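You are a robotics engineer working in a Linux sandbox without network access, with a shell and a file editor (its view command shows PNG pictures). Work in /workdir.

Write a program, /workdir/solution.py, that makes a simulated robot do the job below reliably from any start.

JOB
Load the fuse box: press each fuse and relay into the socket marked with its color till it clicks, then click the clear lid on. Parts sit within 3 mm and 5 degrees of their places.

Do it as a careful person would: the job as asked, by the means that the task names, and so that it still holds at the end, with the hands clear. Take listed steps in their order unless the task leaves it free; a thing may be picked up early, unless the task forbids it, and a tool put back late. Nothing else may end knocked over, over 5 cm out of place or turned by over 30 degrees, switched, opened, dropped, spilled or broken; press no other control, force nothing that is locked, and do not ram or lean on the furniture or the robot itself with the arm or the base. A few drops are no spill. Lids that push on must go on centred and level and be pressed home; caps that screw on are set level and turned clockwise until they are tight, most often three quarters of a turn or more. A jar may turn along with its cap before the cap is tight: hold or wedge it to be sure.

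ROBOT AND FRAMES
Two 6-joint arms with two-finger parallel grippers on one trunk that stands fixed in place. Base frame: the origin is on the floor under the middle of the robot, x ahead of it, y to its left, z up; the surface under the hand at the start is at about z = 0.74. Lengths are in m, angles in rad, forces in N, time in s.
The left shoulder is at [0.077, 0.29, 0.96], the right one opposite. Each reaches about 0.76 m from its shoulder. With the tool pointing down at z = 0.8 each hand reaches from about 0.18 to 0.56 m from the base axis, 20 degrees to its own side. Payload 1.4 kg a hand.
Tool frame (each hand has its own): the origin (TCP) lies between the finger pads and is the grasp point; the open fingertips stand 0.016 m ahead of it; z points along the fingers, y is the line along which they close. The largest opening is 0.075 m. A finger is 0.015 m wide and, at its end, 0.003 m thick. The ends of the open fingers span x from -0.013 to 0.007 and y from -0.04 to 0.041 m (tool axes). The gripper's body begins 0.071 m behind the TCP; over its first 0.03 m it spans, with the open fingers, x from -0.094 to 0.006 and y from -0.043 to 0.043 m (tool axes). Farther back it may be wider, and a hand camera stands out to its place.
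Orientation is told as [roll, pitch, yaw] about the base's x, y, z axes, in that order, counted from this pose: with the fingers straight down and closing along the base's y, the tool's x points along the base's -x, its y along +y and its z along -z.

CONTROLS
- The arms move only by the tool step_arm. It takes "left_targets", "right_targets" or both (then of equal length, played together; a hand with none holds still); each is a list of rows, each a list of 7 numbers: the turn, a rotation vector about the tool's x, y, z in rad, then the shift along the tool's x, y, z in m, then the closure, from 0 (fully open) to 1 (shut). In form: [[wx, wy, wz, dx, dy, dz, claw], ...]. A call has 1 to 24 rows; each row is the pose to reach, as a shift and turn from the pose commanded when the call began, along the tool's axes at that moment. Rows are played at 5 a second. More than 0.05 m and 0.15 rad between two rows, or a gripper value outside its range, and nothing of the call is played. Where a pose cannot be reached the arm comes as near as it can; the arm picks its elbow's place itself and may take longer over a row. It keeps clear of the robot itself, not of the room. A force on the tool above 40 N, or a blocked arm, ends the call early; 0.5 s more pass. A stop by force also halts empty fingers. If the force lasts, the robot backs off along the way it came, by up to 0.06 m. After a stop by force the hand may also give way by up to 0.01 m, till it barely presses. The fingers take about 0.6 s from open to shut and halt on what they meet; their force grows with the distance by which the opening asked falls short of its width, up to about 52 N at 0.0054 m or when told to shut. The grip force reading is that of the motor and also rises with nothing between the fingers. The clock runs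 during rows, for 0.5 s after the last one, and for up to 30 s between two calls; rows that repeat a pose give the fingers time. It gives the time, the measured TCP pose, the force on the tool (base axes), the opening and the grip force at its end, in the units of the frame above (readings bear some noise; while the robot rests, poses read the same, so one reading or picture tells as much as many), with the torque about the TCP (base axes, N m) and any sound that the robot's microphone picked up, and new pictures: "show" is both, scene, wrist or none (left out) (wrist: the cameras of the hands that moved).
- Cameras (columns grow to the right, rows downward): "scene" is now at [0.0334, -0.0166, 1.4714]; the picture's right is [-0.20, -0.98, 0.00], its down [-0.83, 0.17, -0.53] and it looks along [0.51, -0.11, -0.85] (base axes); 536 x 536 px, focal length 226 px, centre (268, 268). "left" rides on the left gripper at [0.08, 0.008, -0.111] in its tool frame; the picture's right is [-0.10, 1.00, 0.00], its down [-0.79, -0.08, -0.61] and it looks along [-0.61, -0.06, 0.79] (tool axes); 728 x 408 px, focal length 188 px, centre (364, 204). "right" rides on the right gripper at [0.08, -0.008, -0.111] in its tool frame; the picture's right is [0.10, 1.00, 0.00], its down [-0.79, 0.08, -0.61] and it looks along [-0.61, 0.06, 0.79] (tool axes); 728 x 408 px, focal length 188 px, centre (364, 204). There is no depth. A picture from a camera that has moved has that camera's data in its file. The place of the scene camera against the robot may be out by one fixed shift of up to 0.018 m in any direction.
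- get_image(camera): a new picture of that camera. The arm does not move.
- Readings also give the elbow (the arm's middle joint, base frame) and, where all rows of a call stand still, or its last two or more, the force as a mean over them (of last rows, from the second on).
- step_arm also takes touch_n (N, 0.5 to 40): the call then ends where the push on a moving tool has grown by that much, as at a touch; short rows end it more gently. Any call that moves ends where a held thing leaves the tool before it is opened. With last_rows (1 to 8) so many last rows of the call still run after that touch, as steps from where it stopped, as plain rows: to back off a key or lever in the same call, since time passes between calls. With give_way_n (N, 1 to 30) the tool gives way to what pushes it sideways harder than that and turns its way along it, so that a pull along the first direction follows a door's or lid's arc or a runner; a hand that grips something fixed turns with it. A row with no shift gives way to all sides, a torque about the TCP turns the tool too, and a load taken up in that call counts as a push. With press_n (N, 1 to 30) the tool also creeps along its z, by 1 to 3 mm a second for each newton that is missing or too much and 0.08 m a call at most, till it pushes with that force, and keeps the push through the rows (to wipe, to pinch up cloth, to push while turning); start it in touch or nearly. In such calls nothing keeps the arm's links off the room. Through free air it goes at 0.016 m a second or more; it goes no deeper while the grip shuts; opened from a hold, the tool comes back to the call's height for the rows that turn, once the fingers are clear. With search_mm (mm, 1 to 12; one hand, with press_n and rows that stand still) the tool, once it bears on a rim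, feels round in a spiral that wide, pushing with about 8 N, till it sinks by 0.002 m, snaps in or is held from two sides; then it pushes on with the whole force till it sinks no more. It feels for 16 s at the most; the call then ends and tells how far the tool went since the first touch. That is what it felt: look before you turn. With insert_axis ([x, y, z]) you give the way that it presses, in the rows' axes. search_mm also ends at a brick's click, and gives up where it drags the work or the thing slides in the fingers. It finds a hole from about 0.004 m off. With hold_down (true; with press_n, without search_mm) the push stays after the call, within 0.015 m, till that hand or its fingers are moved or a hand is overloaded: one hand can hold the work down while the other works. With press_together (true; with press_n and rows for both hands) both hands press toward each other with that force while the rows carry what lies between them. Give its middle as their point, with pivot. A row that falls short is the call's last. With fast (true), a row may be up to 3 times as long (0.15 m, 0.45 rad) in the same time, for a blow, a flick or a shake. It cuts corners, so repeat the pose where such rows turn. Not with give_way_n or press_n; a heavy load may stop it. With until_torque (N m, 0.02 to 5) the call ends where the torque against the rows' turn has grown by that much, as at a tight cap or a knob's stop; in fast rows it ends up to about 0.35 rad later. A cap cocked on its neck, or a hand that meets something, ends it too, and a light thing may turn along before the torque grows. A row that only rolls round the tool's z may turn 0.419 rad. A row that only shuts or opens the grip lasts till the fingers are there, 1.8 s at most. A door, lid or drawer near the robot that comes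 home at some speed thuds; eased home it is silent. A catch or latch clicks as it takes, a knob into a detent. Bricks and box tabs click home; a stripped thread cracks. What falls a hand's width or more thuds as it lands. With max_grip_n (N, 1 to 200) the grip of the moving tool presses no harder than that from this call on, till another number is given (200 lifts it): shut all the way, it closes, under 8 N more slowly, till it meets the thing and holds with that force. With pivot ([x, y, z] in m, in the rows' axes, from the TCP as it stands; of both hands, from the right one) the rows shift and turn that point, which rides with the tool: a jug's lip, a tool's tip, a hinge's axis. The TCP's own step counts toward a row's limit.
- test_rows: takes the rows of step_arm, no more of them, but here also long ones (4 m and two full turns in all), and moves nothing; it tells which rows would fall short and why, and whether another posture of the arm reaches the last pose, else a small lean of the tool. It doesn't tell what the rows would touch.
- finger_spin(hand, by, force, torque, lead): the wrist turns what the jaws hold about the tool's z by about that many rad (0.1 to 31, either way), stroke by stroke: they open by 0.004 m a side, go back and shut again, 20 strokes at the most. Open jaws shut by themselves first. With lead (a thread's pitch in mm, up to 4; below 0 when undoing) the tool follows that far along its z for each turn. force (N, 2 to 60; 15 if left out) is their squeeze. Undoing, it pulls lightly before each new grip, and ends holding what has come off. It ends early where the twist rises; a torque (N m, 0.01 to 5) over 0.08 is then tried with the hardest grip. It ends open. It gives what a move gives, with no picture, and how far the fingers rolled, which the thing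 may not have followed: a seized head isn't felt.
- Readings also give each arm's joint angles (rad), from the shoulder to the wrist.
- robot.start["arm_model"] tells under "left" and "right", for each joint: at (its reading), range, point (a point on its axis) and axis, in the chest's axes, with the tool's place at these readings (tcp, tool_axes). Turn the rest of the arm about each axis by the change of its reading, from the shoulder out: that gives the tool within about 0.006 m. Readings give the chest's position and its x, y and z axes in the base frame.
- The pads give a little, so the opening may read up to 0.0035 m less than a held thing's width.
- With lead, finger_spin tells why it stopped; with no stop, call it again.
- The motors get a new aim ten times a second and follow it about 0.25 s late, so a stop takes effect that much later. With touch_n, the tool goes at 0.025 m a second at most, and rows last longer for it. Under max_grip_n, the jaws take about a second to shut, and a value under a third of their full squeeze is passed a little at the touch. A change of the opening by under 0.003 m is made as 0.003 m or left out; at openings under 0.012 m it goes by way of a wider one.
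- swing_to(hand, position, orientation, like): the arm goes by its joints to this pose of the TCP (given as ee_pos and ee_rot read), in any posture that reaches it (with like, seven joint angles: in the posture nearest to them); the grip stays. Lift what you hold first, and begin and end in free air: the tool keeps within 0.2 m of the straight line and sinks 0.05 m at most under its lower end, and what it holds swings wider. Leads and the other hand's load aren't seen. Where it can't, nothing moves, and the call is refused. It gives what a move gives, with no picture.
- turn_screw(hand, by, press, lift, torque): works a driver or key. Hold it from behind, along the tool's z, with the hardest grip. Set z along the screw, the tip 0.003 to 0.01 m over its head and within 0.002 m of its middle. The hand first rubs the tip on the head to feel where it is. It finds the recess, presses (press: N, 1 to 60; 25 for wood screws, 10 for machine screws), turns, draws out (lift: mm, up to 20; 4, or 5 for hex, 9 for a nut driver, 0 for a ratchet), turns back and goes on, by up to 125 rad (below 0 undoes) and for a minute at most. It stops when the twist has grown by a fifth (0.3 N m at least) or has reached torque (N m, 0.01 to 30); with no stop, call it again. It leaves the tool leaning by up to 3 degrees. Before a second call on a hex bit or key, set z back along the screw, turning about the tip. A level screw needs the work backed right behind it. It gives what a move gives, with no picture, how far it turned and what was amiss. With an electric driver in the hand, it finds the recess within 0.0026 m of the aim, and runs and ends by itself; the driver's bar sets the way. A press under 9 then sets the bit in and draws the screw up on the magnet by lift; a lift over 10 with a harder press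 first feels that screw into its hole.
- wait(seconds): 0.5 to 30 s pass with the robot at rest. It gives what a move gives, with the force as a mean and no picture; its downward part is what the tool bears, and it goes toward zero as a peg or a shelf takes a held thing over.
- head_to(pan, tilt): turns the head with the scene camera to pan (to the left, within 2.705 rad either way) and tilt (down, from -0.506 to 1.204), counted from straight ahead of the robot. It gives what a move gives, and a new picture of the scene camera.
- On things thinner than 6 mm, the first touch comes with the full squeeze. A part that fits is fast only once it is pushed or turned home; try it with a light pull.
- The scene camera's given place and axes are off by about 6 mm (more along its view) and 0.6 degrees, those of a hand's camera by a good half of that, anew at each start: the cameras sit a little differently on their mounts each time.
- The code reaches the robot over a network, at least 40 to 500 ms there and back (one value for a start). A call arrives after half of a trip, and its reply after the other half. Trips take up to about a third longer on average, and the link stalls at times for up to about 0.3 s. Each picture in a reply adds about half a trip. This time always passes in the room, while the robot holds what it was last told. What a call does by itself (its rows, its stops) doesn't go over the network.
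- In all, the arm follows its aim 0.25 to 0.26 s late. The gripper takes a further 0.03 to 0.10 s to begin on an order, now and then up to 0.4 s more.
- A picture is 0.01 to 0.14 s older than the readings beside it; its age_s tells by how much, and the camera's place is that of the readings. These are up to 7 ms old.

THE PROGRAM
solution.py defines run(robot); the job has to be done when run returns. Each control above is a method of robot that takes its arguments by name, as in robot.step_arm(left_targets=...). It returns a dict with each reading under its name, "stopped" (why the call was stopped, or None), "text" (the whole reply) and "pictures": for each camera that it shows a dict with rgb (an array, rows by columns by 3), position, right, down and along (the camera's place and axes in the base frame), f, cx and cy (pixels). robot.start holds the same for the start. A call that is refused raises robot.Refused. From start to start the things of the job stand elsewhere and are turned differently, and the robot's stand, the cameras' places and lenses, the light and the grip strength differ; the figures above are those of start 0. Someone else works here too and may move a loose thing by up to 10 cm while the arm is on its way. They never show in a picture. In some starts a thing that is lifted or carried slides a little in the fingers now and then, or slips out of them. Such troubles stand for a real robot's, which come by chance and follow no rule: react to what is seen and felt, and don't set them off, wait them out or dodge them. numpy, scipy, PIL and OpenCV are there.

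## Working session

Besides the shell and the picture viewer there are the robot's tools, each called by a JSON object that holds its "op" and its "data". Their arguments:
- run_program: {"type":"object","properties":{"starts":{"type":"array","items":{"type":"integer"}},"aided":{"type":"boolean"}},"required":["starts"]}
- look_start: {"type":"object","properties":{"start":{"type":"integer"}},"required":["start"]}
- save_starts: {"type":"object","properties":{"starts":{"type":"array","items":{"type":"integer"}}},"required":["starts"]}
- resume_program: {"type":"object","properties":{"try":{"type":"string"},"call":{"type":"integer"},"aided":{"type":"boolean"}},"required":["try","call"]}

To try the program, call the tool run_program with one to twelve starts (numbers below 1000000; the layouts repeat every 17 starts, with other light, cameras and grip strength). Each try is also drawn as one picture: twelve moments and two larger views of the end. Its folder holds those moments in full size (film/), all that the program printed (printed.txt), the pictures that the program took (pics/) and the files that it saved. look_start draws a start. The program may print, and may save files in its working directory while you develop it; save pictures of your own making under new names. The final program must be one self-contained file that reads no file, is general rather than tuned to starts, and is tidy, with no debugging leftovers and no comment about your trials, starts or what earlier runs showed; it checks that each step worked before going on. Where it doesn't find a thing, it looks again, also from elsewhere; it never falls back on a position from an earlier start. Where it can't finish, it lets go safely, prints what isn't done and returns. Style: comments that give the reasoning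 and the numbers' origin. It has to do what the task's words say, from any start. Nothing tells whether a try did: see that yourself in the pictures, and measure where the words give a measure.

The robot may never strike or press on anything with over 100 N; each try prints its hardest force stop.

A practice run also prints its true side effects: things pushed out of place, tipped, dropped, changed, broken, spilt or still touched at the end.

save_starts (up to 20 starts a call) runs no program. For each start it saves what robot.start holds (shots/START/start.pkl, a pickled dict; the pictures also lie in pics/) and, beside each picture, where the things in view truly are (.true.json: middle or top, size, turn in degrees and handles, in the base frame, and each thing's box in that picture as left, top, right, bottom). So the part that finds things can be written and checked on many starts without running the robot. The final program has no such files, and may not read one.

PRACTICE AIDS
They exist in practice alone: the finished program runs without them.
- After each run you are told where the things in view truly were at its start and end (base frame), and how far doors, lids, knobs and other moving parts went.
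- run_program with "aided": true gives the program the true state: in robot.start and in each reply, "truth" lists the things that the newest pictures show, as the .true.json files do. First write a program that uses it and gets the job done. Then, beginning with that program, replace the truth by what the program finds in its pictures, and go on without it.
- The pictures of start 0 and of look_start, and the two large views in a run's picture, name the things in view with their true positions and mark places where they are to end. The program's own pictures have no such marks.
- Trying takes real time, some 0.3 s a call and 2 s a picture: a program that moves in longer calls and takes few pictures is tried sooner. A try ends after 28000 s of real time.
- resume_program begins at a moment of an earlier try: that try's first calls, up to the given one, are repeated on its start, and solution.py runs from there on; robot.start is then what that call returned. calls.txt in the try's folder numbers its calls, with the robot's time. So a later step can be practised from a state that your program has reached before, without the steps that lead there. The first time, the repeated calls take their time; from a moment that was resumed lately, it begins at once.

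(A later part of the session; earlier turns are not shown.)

View /workdir/v/a.png

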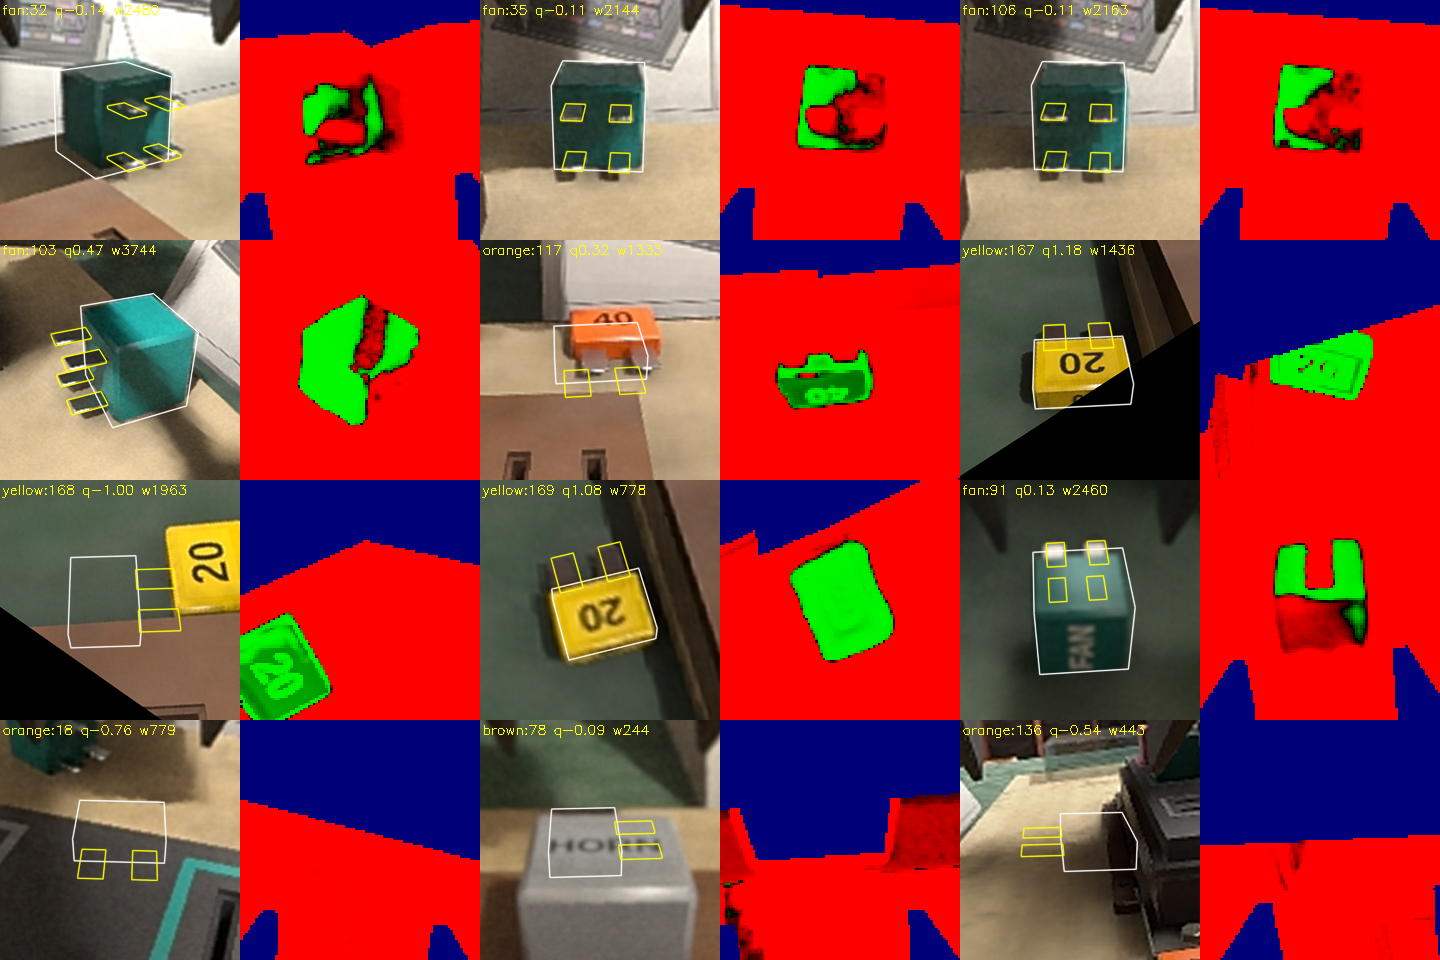

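```bash
cd /workdir; cat src/10_geometry.py src/20_equipment.py
```

```text
"""Load the fuse box: eight fuses, three relays, then the clear lid."""
import contextlib
import functools
import itertools

import cv2
import numpy as np
from scipy import ndimage
from scipy.sparse.csgraph import dijkstra
from scipy.spatial import ConvexHull
from scipy.spatial.distance import cdist
from scipy.spatial.transform import Rotation

MM = 0.001
DEG = np.pi / 180
UP = np.array([0.0, 0.0, 1.0])


# ---------------------------------------------------------------- rigid motions
# Poses are 4 x 4 matrices; all helpers also take stacks of them.

def pose(rotation=np.eye(3), position=(0, 0, 0)):
    rotation, position = np.asarray(rotation, float), np.asarray(position, float)
    out = np.zeros(np.broadcast_shapes(rotation.shape[:-2], position.shape[:-1]) + (4, 4))
    out[..., :3, :3], out[..., :3, 3], out[..., 3, 3] = rotation, position, 1
    return out


def shift(position):
    return pose(position=position)


def turn(axis, angle):
    """Rotation about the x (0), y (1) or z (2) axis."""
    angle = np.asarray(angle, float)
    i, j = (axis + 1) % 3, (axis + 2) % 3
    out = np.zeros(angle.shape + (4, 4))
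    out[..., axis, axis] = out[..., 3, 3] = 1
    out[..., i, i] = out[..., j, j] = np.cos(angle)
    out[..., j, i], out[..., i, j] = np.sin(angle), -np.sin(angle)
    return out


def inv(frame):
    back = np.swapaxes(frame[..., :3, :3], -1, -2)
    return pose(back, -(back @ frame[..., :3, 3:])[..., 0])


def apply(frame, points):
    """Points (n, 3), given in a frame, as seen from outside it."""
    return points @ np.swapaxes(frame[..., :3, :3], -1, -2) + frame[..., None, :3, 3]


def twist(frame):
    """Rotation vector and shift of one pose."""
    return np.r_[Rotation.from_matrix(frame[:3, :3]).as_rotvec(), frame[:3, 3]]


def untwist(six):
    six = np.asarray(six, float)
    return pose(Rotation.from_rotvec(np.array(six[..., :3])).as_matrix(), six[..., 3:])


def norm(vectors):
    return np.linalg.norm(vectors, axis=-1)


def unit(vectors):
    return vectors / np.maximum(norm(vectors), 1e-12)[..., None]


def grid(*axes):
    """All combinations of the given values, one array for each axis."""
    return [a.ravel() for a in np.meshgrid(*axes, indexing="ij")]


# ---------------------------------------------------------------- arm kinematics
# Link sizes and joint ranges are those of robot.start["arm_model"]. The six angles are:
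# swivel, shoulder, elbow, wrist pitch, wrist side tilt, roll.

ARM_BASE = {"left": np.array([0.06, 0.3, 0.96]), "right": np.array([0.06, -0.3, 0.96])}
SHOULDER_OUT, UPPER_ARM, WRIST_LINK = 0.02, 0.264, 0.074
FOREARM, FOREARM_BEND = np.hypot(0.245, 0.06), np.arctan2(0.06, 0.245)
WRIST_TO_TCP = np.array([0.044, 0.0, 0.1663])
TOOL_DOWN = pose(np.diag([-1.0, 1.0, -1.0]))
# The elbow is kept 0.2 rad short of straight, where small shifts would need large turns.
JOINT_LOW = np.array([-1.6, -1.0, FOREARM_BEND + 0.2, -1.536, -1.536, -2.059])
JOINT_HIGH = np.array([1.6, 2.059, 2.9, 1.536, 1.536, 2.059])


def arm_points(side, q):
    """Elbow, wrist pitch joint and wrist centre."""
    swivel, shoulder, elbow, pitch = np.moveaxis(q[..., :4], -1, 0)
    out = np.stack([np.cos(swivel), np.sin(swivel), 0 * swivel], -1)
    point, points = ARM_BASE[side] + SHOULDER_OUT * out, []
    for length, lean in ((UPPER_ARM, shoulder), (FOREARM, shoulder + elbow - FOREARM_BEND),
                         (WRIST_LINK, shoulder + elbow + pitch)):
        point = point + length * (np.sin(lean)[..., None] * out + np.cos(lean)[..., None] * UP)
        points.append(point)
    return points


def forward(side, q):
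    frame = (turn(2, q[..., 0]) @ turn(1, q[..., 1:4].sum(-1) - np.pi) @ turn(0, q[..., 4])
             @ turn(2, q[..., 5]) @ TOOL_DOWN)
    frame[..., :3, 3] = arm_points(side, q)[2] + frame[..., :3, :3] @ WRIST_TO_TCP
    return frame


def inverse(side, tool):
    """Joint angles (elbow up) for tool poses; out of reach shows as an elbow out of range."""
    wrist = tool[..., :3, 3] - tool[..., :3, :3] @ WRIST_TO_TCP - ARM_BASE[side]
    swivel = np.arctan2(wrist[..., 1], wrist[..., 0])
    m = turn(2, -swivel) @ tool @ TOOL_DOWN
    pitch = np.arctan2(m[..., 0, 2], m[..., 2, 2])
    out = np.hypot(wrist[..., 0], wrist[..., 1]) - SHOULDER_OUT + WRIST_LINK * np.sin(pitch)
    up = wrist[..., 2] + WRIST_LINK * np.cos(pitch)
    cosine = (out ** 2 + up ** 2 - UPPER_ARM ** 2 - FOREARM ** 2) / (2 * UPPER_ARM * FOREARM)
    bend = np.arccos(np.clip(cosine, -1, 1))
    shoulder = np.arctan2(out, up) - np.arctan2(FOREARM * np.sin(bend), UPPER_ARM + FOREARM * np.cos(bend))
    elbow = bend + FOREARM_BEND
    return np.stack([swivel, shoulder, elbow, pitch + np.pi - shoulder - elbow,
                     -np.arcsin(np.clip(m[..., 1, 2], -1, 1)), np.arctan2(m[..., 1, 0], m[..., 1, 1])], -1)


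def joint_room(q):
    """How far the nearest joint is from its end; below 0 the pose is out of reach."""
    return np.minimum(q - JOINT_LOW, JOINT_HIGH - q).min(-1)


def jacobian(side, q):
    """Turn (rows 0-2) and shift (rows 3-5) of the TCP in base axes for each joint."""
    here, step = forward(side, q), 1e-6
    moved = forward(side, q + step * np.eye(6))
    spin = Rotation.from_matrix(moved[:, :3, :3] @ here[:3, :3].T).as_rotvec()
    return np.c_[spin, moved[:, :3, 3] - here[:3, 3]].T / step


def gravity_load(q):
    """Rough gravity torque (N m) on each joint; it only scales the sag that is calibrated."""
    def energy(angles):
        elbow, wrist, _ = arm_points("left", angles)
        hand = apply(forward("left", angles), np.array([[-0.035, 0, -0.11]]))[..., 0, :]
        return 9.81 * (1.2 * elbow[..., 2] + 0.95 * wrist[..., 2] + 0.9 * hand[..., 2])
    q = q[..., None, :]
    return (energy(q + 1e-5 * np.eye(6)) - energy(q)) / 1e-5


# ---------------------------------------------------------------- shapes

def corners(x, y, z):
    """Corners (m) of a box whose three ranges are given in mm."""
    return np.array(list(itertools.product(x, y, z)), float) * MM


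class Solid:
    """A union of convex pieces, for clearance and line-of-sight checks.

    `points` lie along its edges, `step` mm apart (one value, or one for each piece).
    """

    def __init__(self, *pieces, step=10):
        self.planes, points = [], []
        for piece, spacing in zip(pieces, np.broadcast_to(step, len(pieces))):
            planes = np.unique(ConvexHull(piece).equations.round(6), axis=0)
            touches = np.abs(piece @ planes[:, :3].T + planes[:, 3]) < 1e-5
            self.planes.append(planes.astype(np.float32))
            points += [np.linspace(piece[i], piece[j], 2 + int(norm(piece[i] - piece[j]) / (spacing * MM)))
                       for i, j in itertools.combinations(range(len(piece)), 2) if (touches[i] & touches[j]).sum() > 1]
        self.points = np.unique(np.vstack(points).round(6), axis=0)
        self.low, self.high = self.points.min(0), self.points.max(0)
        self.box = corners(*np.c_[self.low, self.high] / MM)

    def distance(self, points):
        """Lower bound of the distance to points in the solid's frame; below 0 inside."""
        flat = points.reshape(-1, 3).astype(np.float32).T
        gaps = [(p[:, :3] @ flat + p[:, 3:]).max(0) for p in self.planes]
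        return np.min(gaps, 0).reshape(points.shape[:-1])

    def entry(self, eye, points, grow=0.0):
        """How far along the way from the eye to each point the solid, grown by a margin, is met; or inf."""
        first, rays = np.full(len(points), np.inf), (points - eye).T.astype(np.float32)
        for p in self.planes:
            start = (p[:, :3] @ eye + p[:, 3] - grow).astype(np.float32)[:, None]
            rate = p[:, :3] @ rays
            cross = -start / np.where(np.abs(rate) < 1e-9, 1e-9, rate)
            enter = np.where(rate < 0, cross, 0).max(0)
            first = np.where(enter < np.where(rate < 0, np.inf, cross).min(0), np.minimum(enter, first), first)
        return first


def entries(eye, points, things, grow=0.0):
    """The first entry into any of some (pose, solid) things, as for a single solid."""
    first = np.full(len(points), np.inf)
    rays = unit(points - eye)
    for frame, solid in things:
        middle, back = apply(frame, solid.box).mean(0) - eye, inv(frame)
        near = np.flatnonzero(middle @ middle - (rays @ middle) ** 2 < (norm(solid.high - solid.low) / 2 + 0.005) ** 2)
        if len(near):
            first[near] = np.minimum(first[near], solid.entry(apply(back, eye[None])[0], apply(back, points[near]), grow))
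    return first


def within(points, low, high):
    return ((points > low) & (points < high)).all(-1)


def clearance(points, things, limit=0.03):
    """Least distance (up to a limit) from each set of points (..., n, 3) to (pose, solid) things."""
    flat = points.reshape(-1, 3).astype(np.float32)
    gaps = np.full(len(flat), limit, np.float32)
    for frame, solid in things:
        box = apply(frame, solid.box)
        low, high = box.min(0) - limit, box.max(0) + limit
        near = np.flatnonzero((flat[:, 2] < high[2]) & (flat[:, 1] < high[1]) & (flat[:, 1] > low[1]))
        near = near[within(flat[near], low, high)]
        if len(near):
            gaps[near] = np.minimum(gaps[near], solid.distance(apply(inv(frame), flat[near])))
    return gaps.reshape(points.shape[:-1]).min(-1)


def separation(frames, solid, things, limit=0.03):
    """Least distance (up to a limit) between the things and a solid in each of a stack of poses."""
    others, gaps = np.vstack([apply(frame, thing.points) for frame, thing in things]), []
    for i in range(0, len(frames), 200):
        chunk = frames[i:i + 200]
        points = apply(chunk, solid.points)
        near = others[within(others, points.min((0, 1)) - limit, points.max((0, 1)) + limit)]
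        gaps.append(clearance(points, things, limit))
        if len(near):
            gaps[-1] = np.minimum(gaps[-1], clearance(apply(inv(chunk), near), [(np.eye(4), solid)], limit))
    return np.concatenate(gaps + [[]])


# The hand in its tool frame (mm). The tip is as the task gives it; the rest was measured in
# pictures from the other hand: a finger is a wedge, straight on the camera's side (+x) and
# flaring at 45 degrees on the other. Rows: z, least x, thickness.
FINGER_FRONT, FINGER_TIP, FULL_OPENING = 7, 16, 0.075
FINGER_PROFILE = [(16, -11, 3), (-10, -31, 7.5), (-31, -52, 15), (-52, -97, 24), (-71, -97, 26)]
HAND_PIECES = [corners((-100, 10), (-50, 50), (-84, -52)),           # body and finger racks
               corners((-75, -13), (-31, 31), (-140, -84)),          # grip motor
               corners((-110, 22), (-66, 66), (-270, -135)),         # wrist motors, at any roll
               corners((-15, 75), (-12, 12), (-117, -105)),          # camera stalk
               np.array([(x, y, z) for x, z in ((88, -103), (105, -124), (88, -137), (71, -116))
                         for y in (-30, 30)]) * MM]                  # camera
LINK_RADIUS = 0.045
LINK = Solid(corners((-40, 40), (-40, 40), (-30, 290)), step=40)
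BODY = Solid(*HAND_PIECES, step=25)


@functools.cache
def hand_solid(opening_mm, count, stroke_mm=0):
    fingers, pieces = [], HAND_PIECES[:count]
    for sign, cuts in itertools.product((1, -1), zip(FINGER_PROFILE, FINGER_PROFILE[1:])):
        fingers.append(np.vstack([corners((back, FINGER_FRONT), sign * (opening_mm / 2 + np.array([0, thick + stroke_mm])), (z,))
                                  for z, back, thick in cuts]))
    return Solid(*fingers, *pieces, step=[5, 12, 25, 40] * 2 + [25] * len(pieces))


def hand_shape(opening, count=len(HAND_PIECES), stroke=0.0):
    """The fingers with the room that each needs to open by a stroke, and so many of the hand's other pieces."""
    return hand_solid(round(float(opening) / MM), count, round(float(stroke) / MM))
# ---------------------------------------------------------------- the equipment
# Sizes (mm) were measured in the hand cameras' pictures. The bench frame has its origin in
# the middle of the panel's top, x away from the robot and y to the left. Where the bench
# stands is found in the pictures.

MAT_Z, BOARD_Z, HOLDER_Z, LEDGE_Z = -55, -40, -26, -10
BOARD = ((-110, 190), (-340, 340), (MAT_Z, BOARD_Z))
HOLDER = ((-87.3, 126), (180, 332.5), (BOARD_Z, HOLDER_Z))
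PANEL = ((-55, 55), (-117, 117), (BOARD_Z, 0))
NAME_PLATE = ((-104, -87.5), (-84.5, 84.5))
HANDLE, COVER = ((-7, 7), (-30, 30), (-9, 9)), ((-59, 59), (-121, 121), (-53, -9))        # of the lid, in its own frame
HOLDER_SLOTS = {"fuse": [(x, y) for x in (-60, 10) for y in (201, 238, 275, 312)],
                "relay": [(92, y) for y in (200, 256, 312)], "lid": []}
FUSE_COLOURS = {"yellow": (215, 175, 35), "green": (55, 135, 70), "orange": (215, 90, 35),
                "red": (200, 62, 62), "blue": (70, 105, 205), "brown": (125, 82, 66),
                "white": (240, 240, 240), "purple": (140, 75, 195)}
RELAY_COLOURS = {"horn": (150, 150, 153), "fan": (55, 180, 165), "pump": (235, 118, 158)}
SURFACE_COLOURS = {"mat": (84, 98, 83), "board": (205, 183, 143), "holder": (127, 93, 70)}
PANEL_GREY = np.array([60.0, 60.0, 60.0])
FUSE_ROWS, RELAY_ROWS = (3.5 - np.arange(8)) * 27, (1 - np.arange(3)) * 70
FUSE_SLOT_X, RELAY_SLOT_X = -17.5, 31.6

FIXTURES = Solid(corners(*BOARD), corners(*HOLDER), corners(*PANEL),
                 corners((-59, 59), (-121, 121), (BOARD_Z, LEDGE_Z)),      # ledge for the lid
                 corners((-68, 68), (-142, 142), (BOARD_Z, -33)),          # foot plate
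                 corners((-79, 79), (-101, 101), (BOARD_Z, -34)),          # stops round it
                 corners((-42, 42), (-155, 155), (BOARD_Z, -34)),
                 corners((-27, 27), (117, 136), (BOARD_Z, -18)), step=15)  # terminal studs
MAT = Solid(corners((-900, 900), (-1500, 1500), (-300, MAT_Z)), step=9999)
# The instruction leaflet (A3) stands right behind the board and leans back by 30 degrees.
LEAFLET = Solid(np.vstack([corners((203, 440), (-214, 214), (MAT_Z,)),
                           corners((354, 440), (-214, 214), (208,))]), step=25)
# In the base frame: the beam that carries the arms, the head's post, and the far ends of the
# table, where other papers stand.
ROOM = Solid(corners((-300, 170), (-900, 900), (600, 905)), corners((-150, 90), (-70, 70), (900, 1600)),
             corners((-300, 1300), (600, 1200), (600, 1300)), step=200)


def surface_height(points):
    """Height of the mat, board, holder or panel under bench points."""
    height = np.full(points.shape[:-1], MAT_Z * MM)
    for box in np.array([BOARD, HOLDER, PANEL]) * MM:
        height[within(points[..., :2], *box[:2].T)] = box[2, 1]
    return height


class Edges:
    """Points along straight edges, each with the outward normals of its two faces.

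    An edge is part of the outline when just one of its faces is turned to the camera.
    `contrast` is the expected colour step inward, or zero where it is to be read off.
    """

    def __init__(self, rows):
        self.rows = np.asarray(rows, float).reshape(-1, 6, 3)
        self.points, self.along, self.inward, self.face, self.other, self.contrast = self.rows.transpose(1, 0, 2)

    def __add__(self, more):
        return Edges(np.vstack([self.rows, more.rows]))

    def __getitem__(self, keep):
        return Edges(self.rows[keep])

    def outline(self, eye, rounding=0.0):
        """The edges of the outline, each moved to where the line of sight grazes it if it is rounded."""
        sight = eye - self.points
        edges = self[((sight * self.face).sum(1) > 0) != ((sight * self.other).sum(1) > 0)]
        normal = unit(np.cross(eye - edges.points, edges.along))
        edges.points += rounding * (edges.inward - normal * np.sign((normal * edges.inward).sum(1))[:, None])
        return edges


def line_edges(start, end, step, inward, face=UP, other=-UP, contrast=(0, 0, 0)):
    """Edge points every `step` mm, leaving out the blurred corners."""
    start, end = np.array(start, float), np.array(end, float)
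    length = norm(end - start)
    along, trim = (end - start) / length, min(0.18 * length, 3.5)
    return Edges([[(start + s * along) * MM, along, inward, face, other, contrast]
                  for s in np.linspace(trim, length - trim, max(2, round(length / step)))])


def mark_edges(x, y, z, step, contrast):
    """Edges of a rectangle printed on a level face."""
    ring = np.array([(x[0], y[0], z), (x[1], y[0], z), (x[1], y[1], z), (x[0], y[1], z)], float)
    return sum((line_edges(a, b, step, np.cross(UP, unit(b - a)), contrast=contrast)
                for a, b in zip(ring, np.roll(ring, -1, 0))), Edges([]))


def box_edges(box, step):
    edges, box, axes = Edges([]), np.array(box, float), np.eye(3)
    for k, a, b in itertools.product(range(3), (0, 1), (0, 1)):
        i, j = (k + 1) % 3, (k + 2) % 3
        face, other = axes[i] * (2 * a - 1), axes[j] * (2 * b - 1)
        foot = axes[i] * box[i, a] + axes[j] * box[j, b]
        edges += line_edges(foot + axes[k] * box[k, 0], foot + axes[k] * box[k, 1], step,
                            -face - other, face, other)
    return edges


def panel_marks():
    """The colour marks' edges, and spots of known colour for finding the panel at all."""
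    edges, spots = Edges([]), []
    for y, colour in zip(FUSE_ROWS, FUSE_COLOURS.values()):
        edges += mark_edges((-52, -35.4), (y - 11.75, y + 11.75), 0, 5, colour - PANEL_GREY)
        spots += [(-43.7 + dx, y + dy, *colour) for dx in (-6, 6) for dy in (-9, 0, 9)]
        spots += [(x, y - 7, *PANEL_GREY) for x in (-30, -18, -6)]
    for y, colour in zip(RELAY_ROWS, RELAY_COLOURS.values()):
        edges += mark_edges((2.7, 50.4), (y - 18.3, y + 18.3), 0, 6, colour - PANEL_GREY)
        edges += mark_edges((16.3, 46.8), (y - 15.15, y + 15.15), 0, 6, PANEL_GREY - colour)
        spots += [(x, y + dy, *colour) for x in (9, 31) for dy in (-16.5, 16.5)]
        spots += [(x, y, *colour) for x in (3.5, 15, 48.5)] + [(31, y + dy, *PANEL_GREY) for dy in (-27, 0, 27)]
    spots = np.array(spots)
    return edges, np.c_[spots[:, :2] * MM, 0 * spots[:, 0]], spots[:, 2:]


PANEL_EDGES, PANEL_SPOTS, PANEL_SPOT_COLOURS = panel_marks()
BENCH_EDGES = box_edges(BOARD, 12) + box_edges(HOLDER, 12) + mark_edges(*NAME_PLATE, BOARD_Z, 12, (-1, -1, -1))


def finger_edges():
    """Outline of the fully open fingers as their own camera sees it."""
    edges = Edges([])
    for sign in (1, -1):
        y = sign * FULL_OPENING / 2 / MM
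        edges += line_edges((-10.1, y, 8), (-32.6, y, -22), 4, (0, sign, 0))
        edges += line_edges((7, y + sign * 1.4, 15), (7, y + sign * 5.9, -8), 3, (0, -sign, 0))
        edges += line_edges((7, y + sign * 5.5, -10), (7, y + sign * 14.4, -31), 4, (0, -sign, 0))
    return edges


FINGER_EDGES = finger_edges()


class Part:
    """A fuse, a relay or the lid. Its frame is the panel's when it is seated, moved to the middle of its body.

    The body is what the fingers take, so for the lid it is the handle; the cover hangs under it like a pin.
    """

    def __init__(self, name, kind, colour, slot):
        self.name, self.kind, self.colour = name, kind, np.array(colour, float)
        # `lookalikes` are the turns that leave the bare body looking the same, or within 2.5 mm of it.
        # `prints` pair each printed zone with the face round it; a relay's name runs across the slots.
        self.ink = -1 if name in ("yellow", "orange", "white", "horn", "pump") else 1
        if kind == "fuse":
            half, length, self.lookalikes = np.array([14.3, 4.4, 10.7]), 12.5, turn(0, [0, np.pi])
            pins = [((x - 3.7, x + 3.7), (-0.4, 0.4)) for x in (-7.9, 7.9)]
            self.prints = [(corners((-7, 7), (y,), (-4.5, 4.5)), corners((-12.5, 12.5), (y,), (-8.5, 8.5))) for y in (-4.45, 4.45)]
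            self.prints.append((corners((-4.5, 4.5), (-2.5, 2.5), (half[2],)), corners((-12.5, 12.5), (-2.5, 2.5), (half[2],))))
        elif kind == "relay":
            half, length = np.array([14.0, 14.0, 13.0]), 11.1
            tips = np.vstack([turn(0, np.arange(4) * np.pi / 2), turn(1, [-np.pi / 2, np.pi / 2])])
            self.lookalikes = np.vstack([tips, tips @ turn(2, np.pi / 2)])
            pins = [((x - 3, x + 3), (y - 0.4, y + 0.4)) for x in (-6.85, 6.85) for y in (-8, 8)]
            self.prints = [(corners((-2.5, 2.5), (-10, 10), (half[2],)), corners((-10, 10), (-10, 10), (half[2],)))]
        else:
            half, length, pins = np.array(HANDLE)[:, 1], np.ptp(COVER[2]), [COVER[:2]]
        box, step, pins = corners(*np.c_[-half, half]), half.max() / 2.4, [(x, y, (-half[2] - length, -half[2])) for x, y in pins]
        self.pins, self.rounding = [corners(*pin) for pin in pins], {"fuse": 0.5, "relay": 1.6, "lid": 3.3}[kind] * MM
        self.edges = box_edges(np.c_[-half, half], step / 4), sum((box_edges(pin, length / 6) for pin in pins), Edges([]))
        self.half, self.body = half * MM, Solid(box, step=step)
        self.solid = Solid(box, *self.pins, step=[step] + [13] * len(pins))
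        self.span = (self.body if kind == "lid" else self.solid).points       # what the fingers can shut on
        self.tip = np.array([[0, 0, -half[2] - length]]) * MM
        self.depth = (-LEDGE_Z if kind == "lid" else length) * MM             # how far the tip goes under the panel's top
        self.socket = shift(np.array([*slot, 0]) * MM - self.tip[0] - self.depth * UP)       # seated, in the panel's frame
        self.pose = self.taken_from = None                            # in the bench frame, or in the hand that holds it
        self.seated, self.fit, self.decoys = False, 0.0, []           # how clearly it last showed; where it turned out not to be

    def __str__(self):
        return f"{self.name} {self.kind}"

    def outlines(self, eye):
        """The edges of the body and of the pins that stand out for an eye in the part's frame."""
        body, pins = self.edges
        if self.kind == "lid":
            return body.outline(eye, self.rounding), pins.outline(eye, 1.3 * MM)
        body, pins = (edges[np.isinf(self.solid.entry(eye, edges.points - MM * edges.inward))] for edges in self.edges)
        # Blades that are seen edge-on are thinner than a pixel's blur.
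        return body.outline(eye, self.rounding), pins.outline(eye) if abs(unit(eye)[1]) > 0.4 else Edges([])


def all_parts():
    return ([Part(name, "fuse", colour, (FUSE_SLOT_X, y)) for (name, colour), y in zip(FUSE_COLOURS.items(), FUSE_ROWS)]
            + [Part(name, "relay", colour, (RELAY_SLOT_X, y)) for (name, colour), y in zip(RELAY_COLOURS.items(), RELAY_ROWS)]
            + [Part("clear", "lid", PANEL_GREY, (0, 0))])
```

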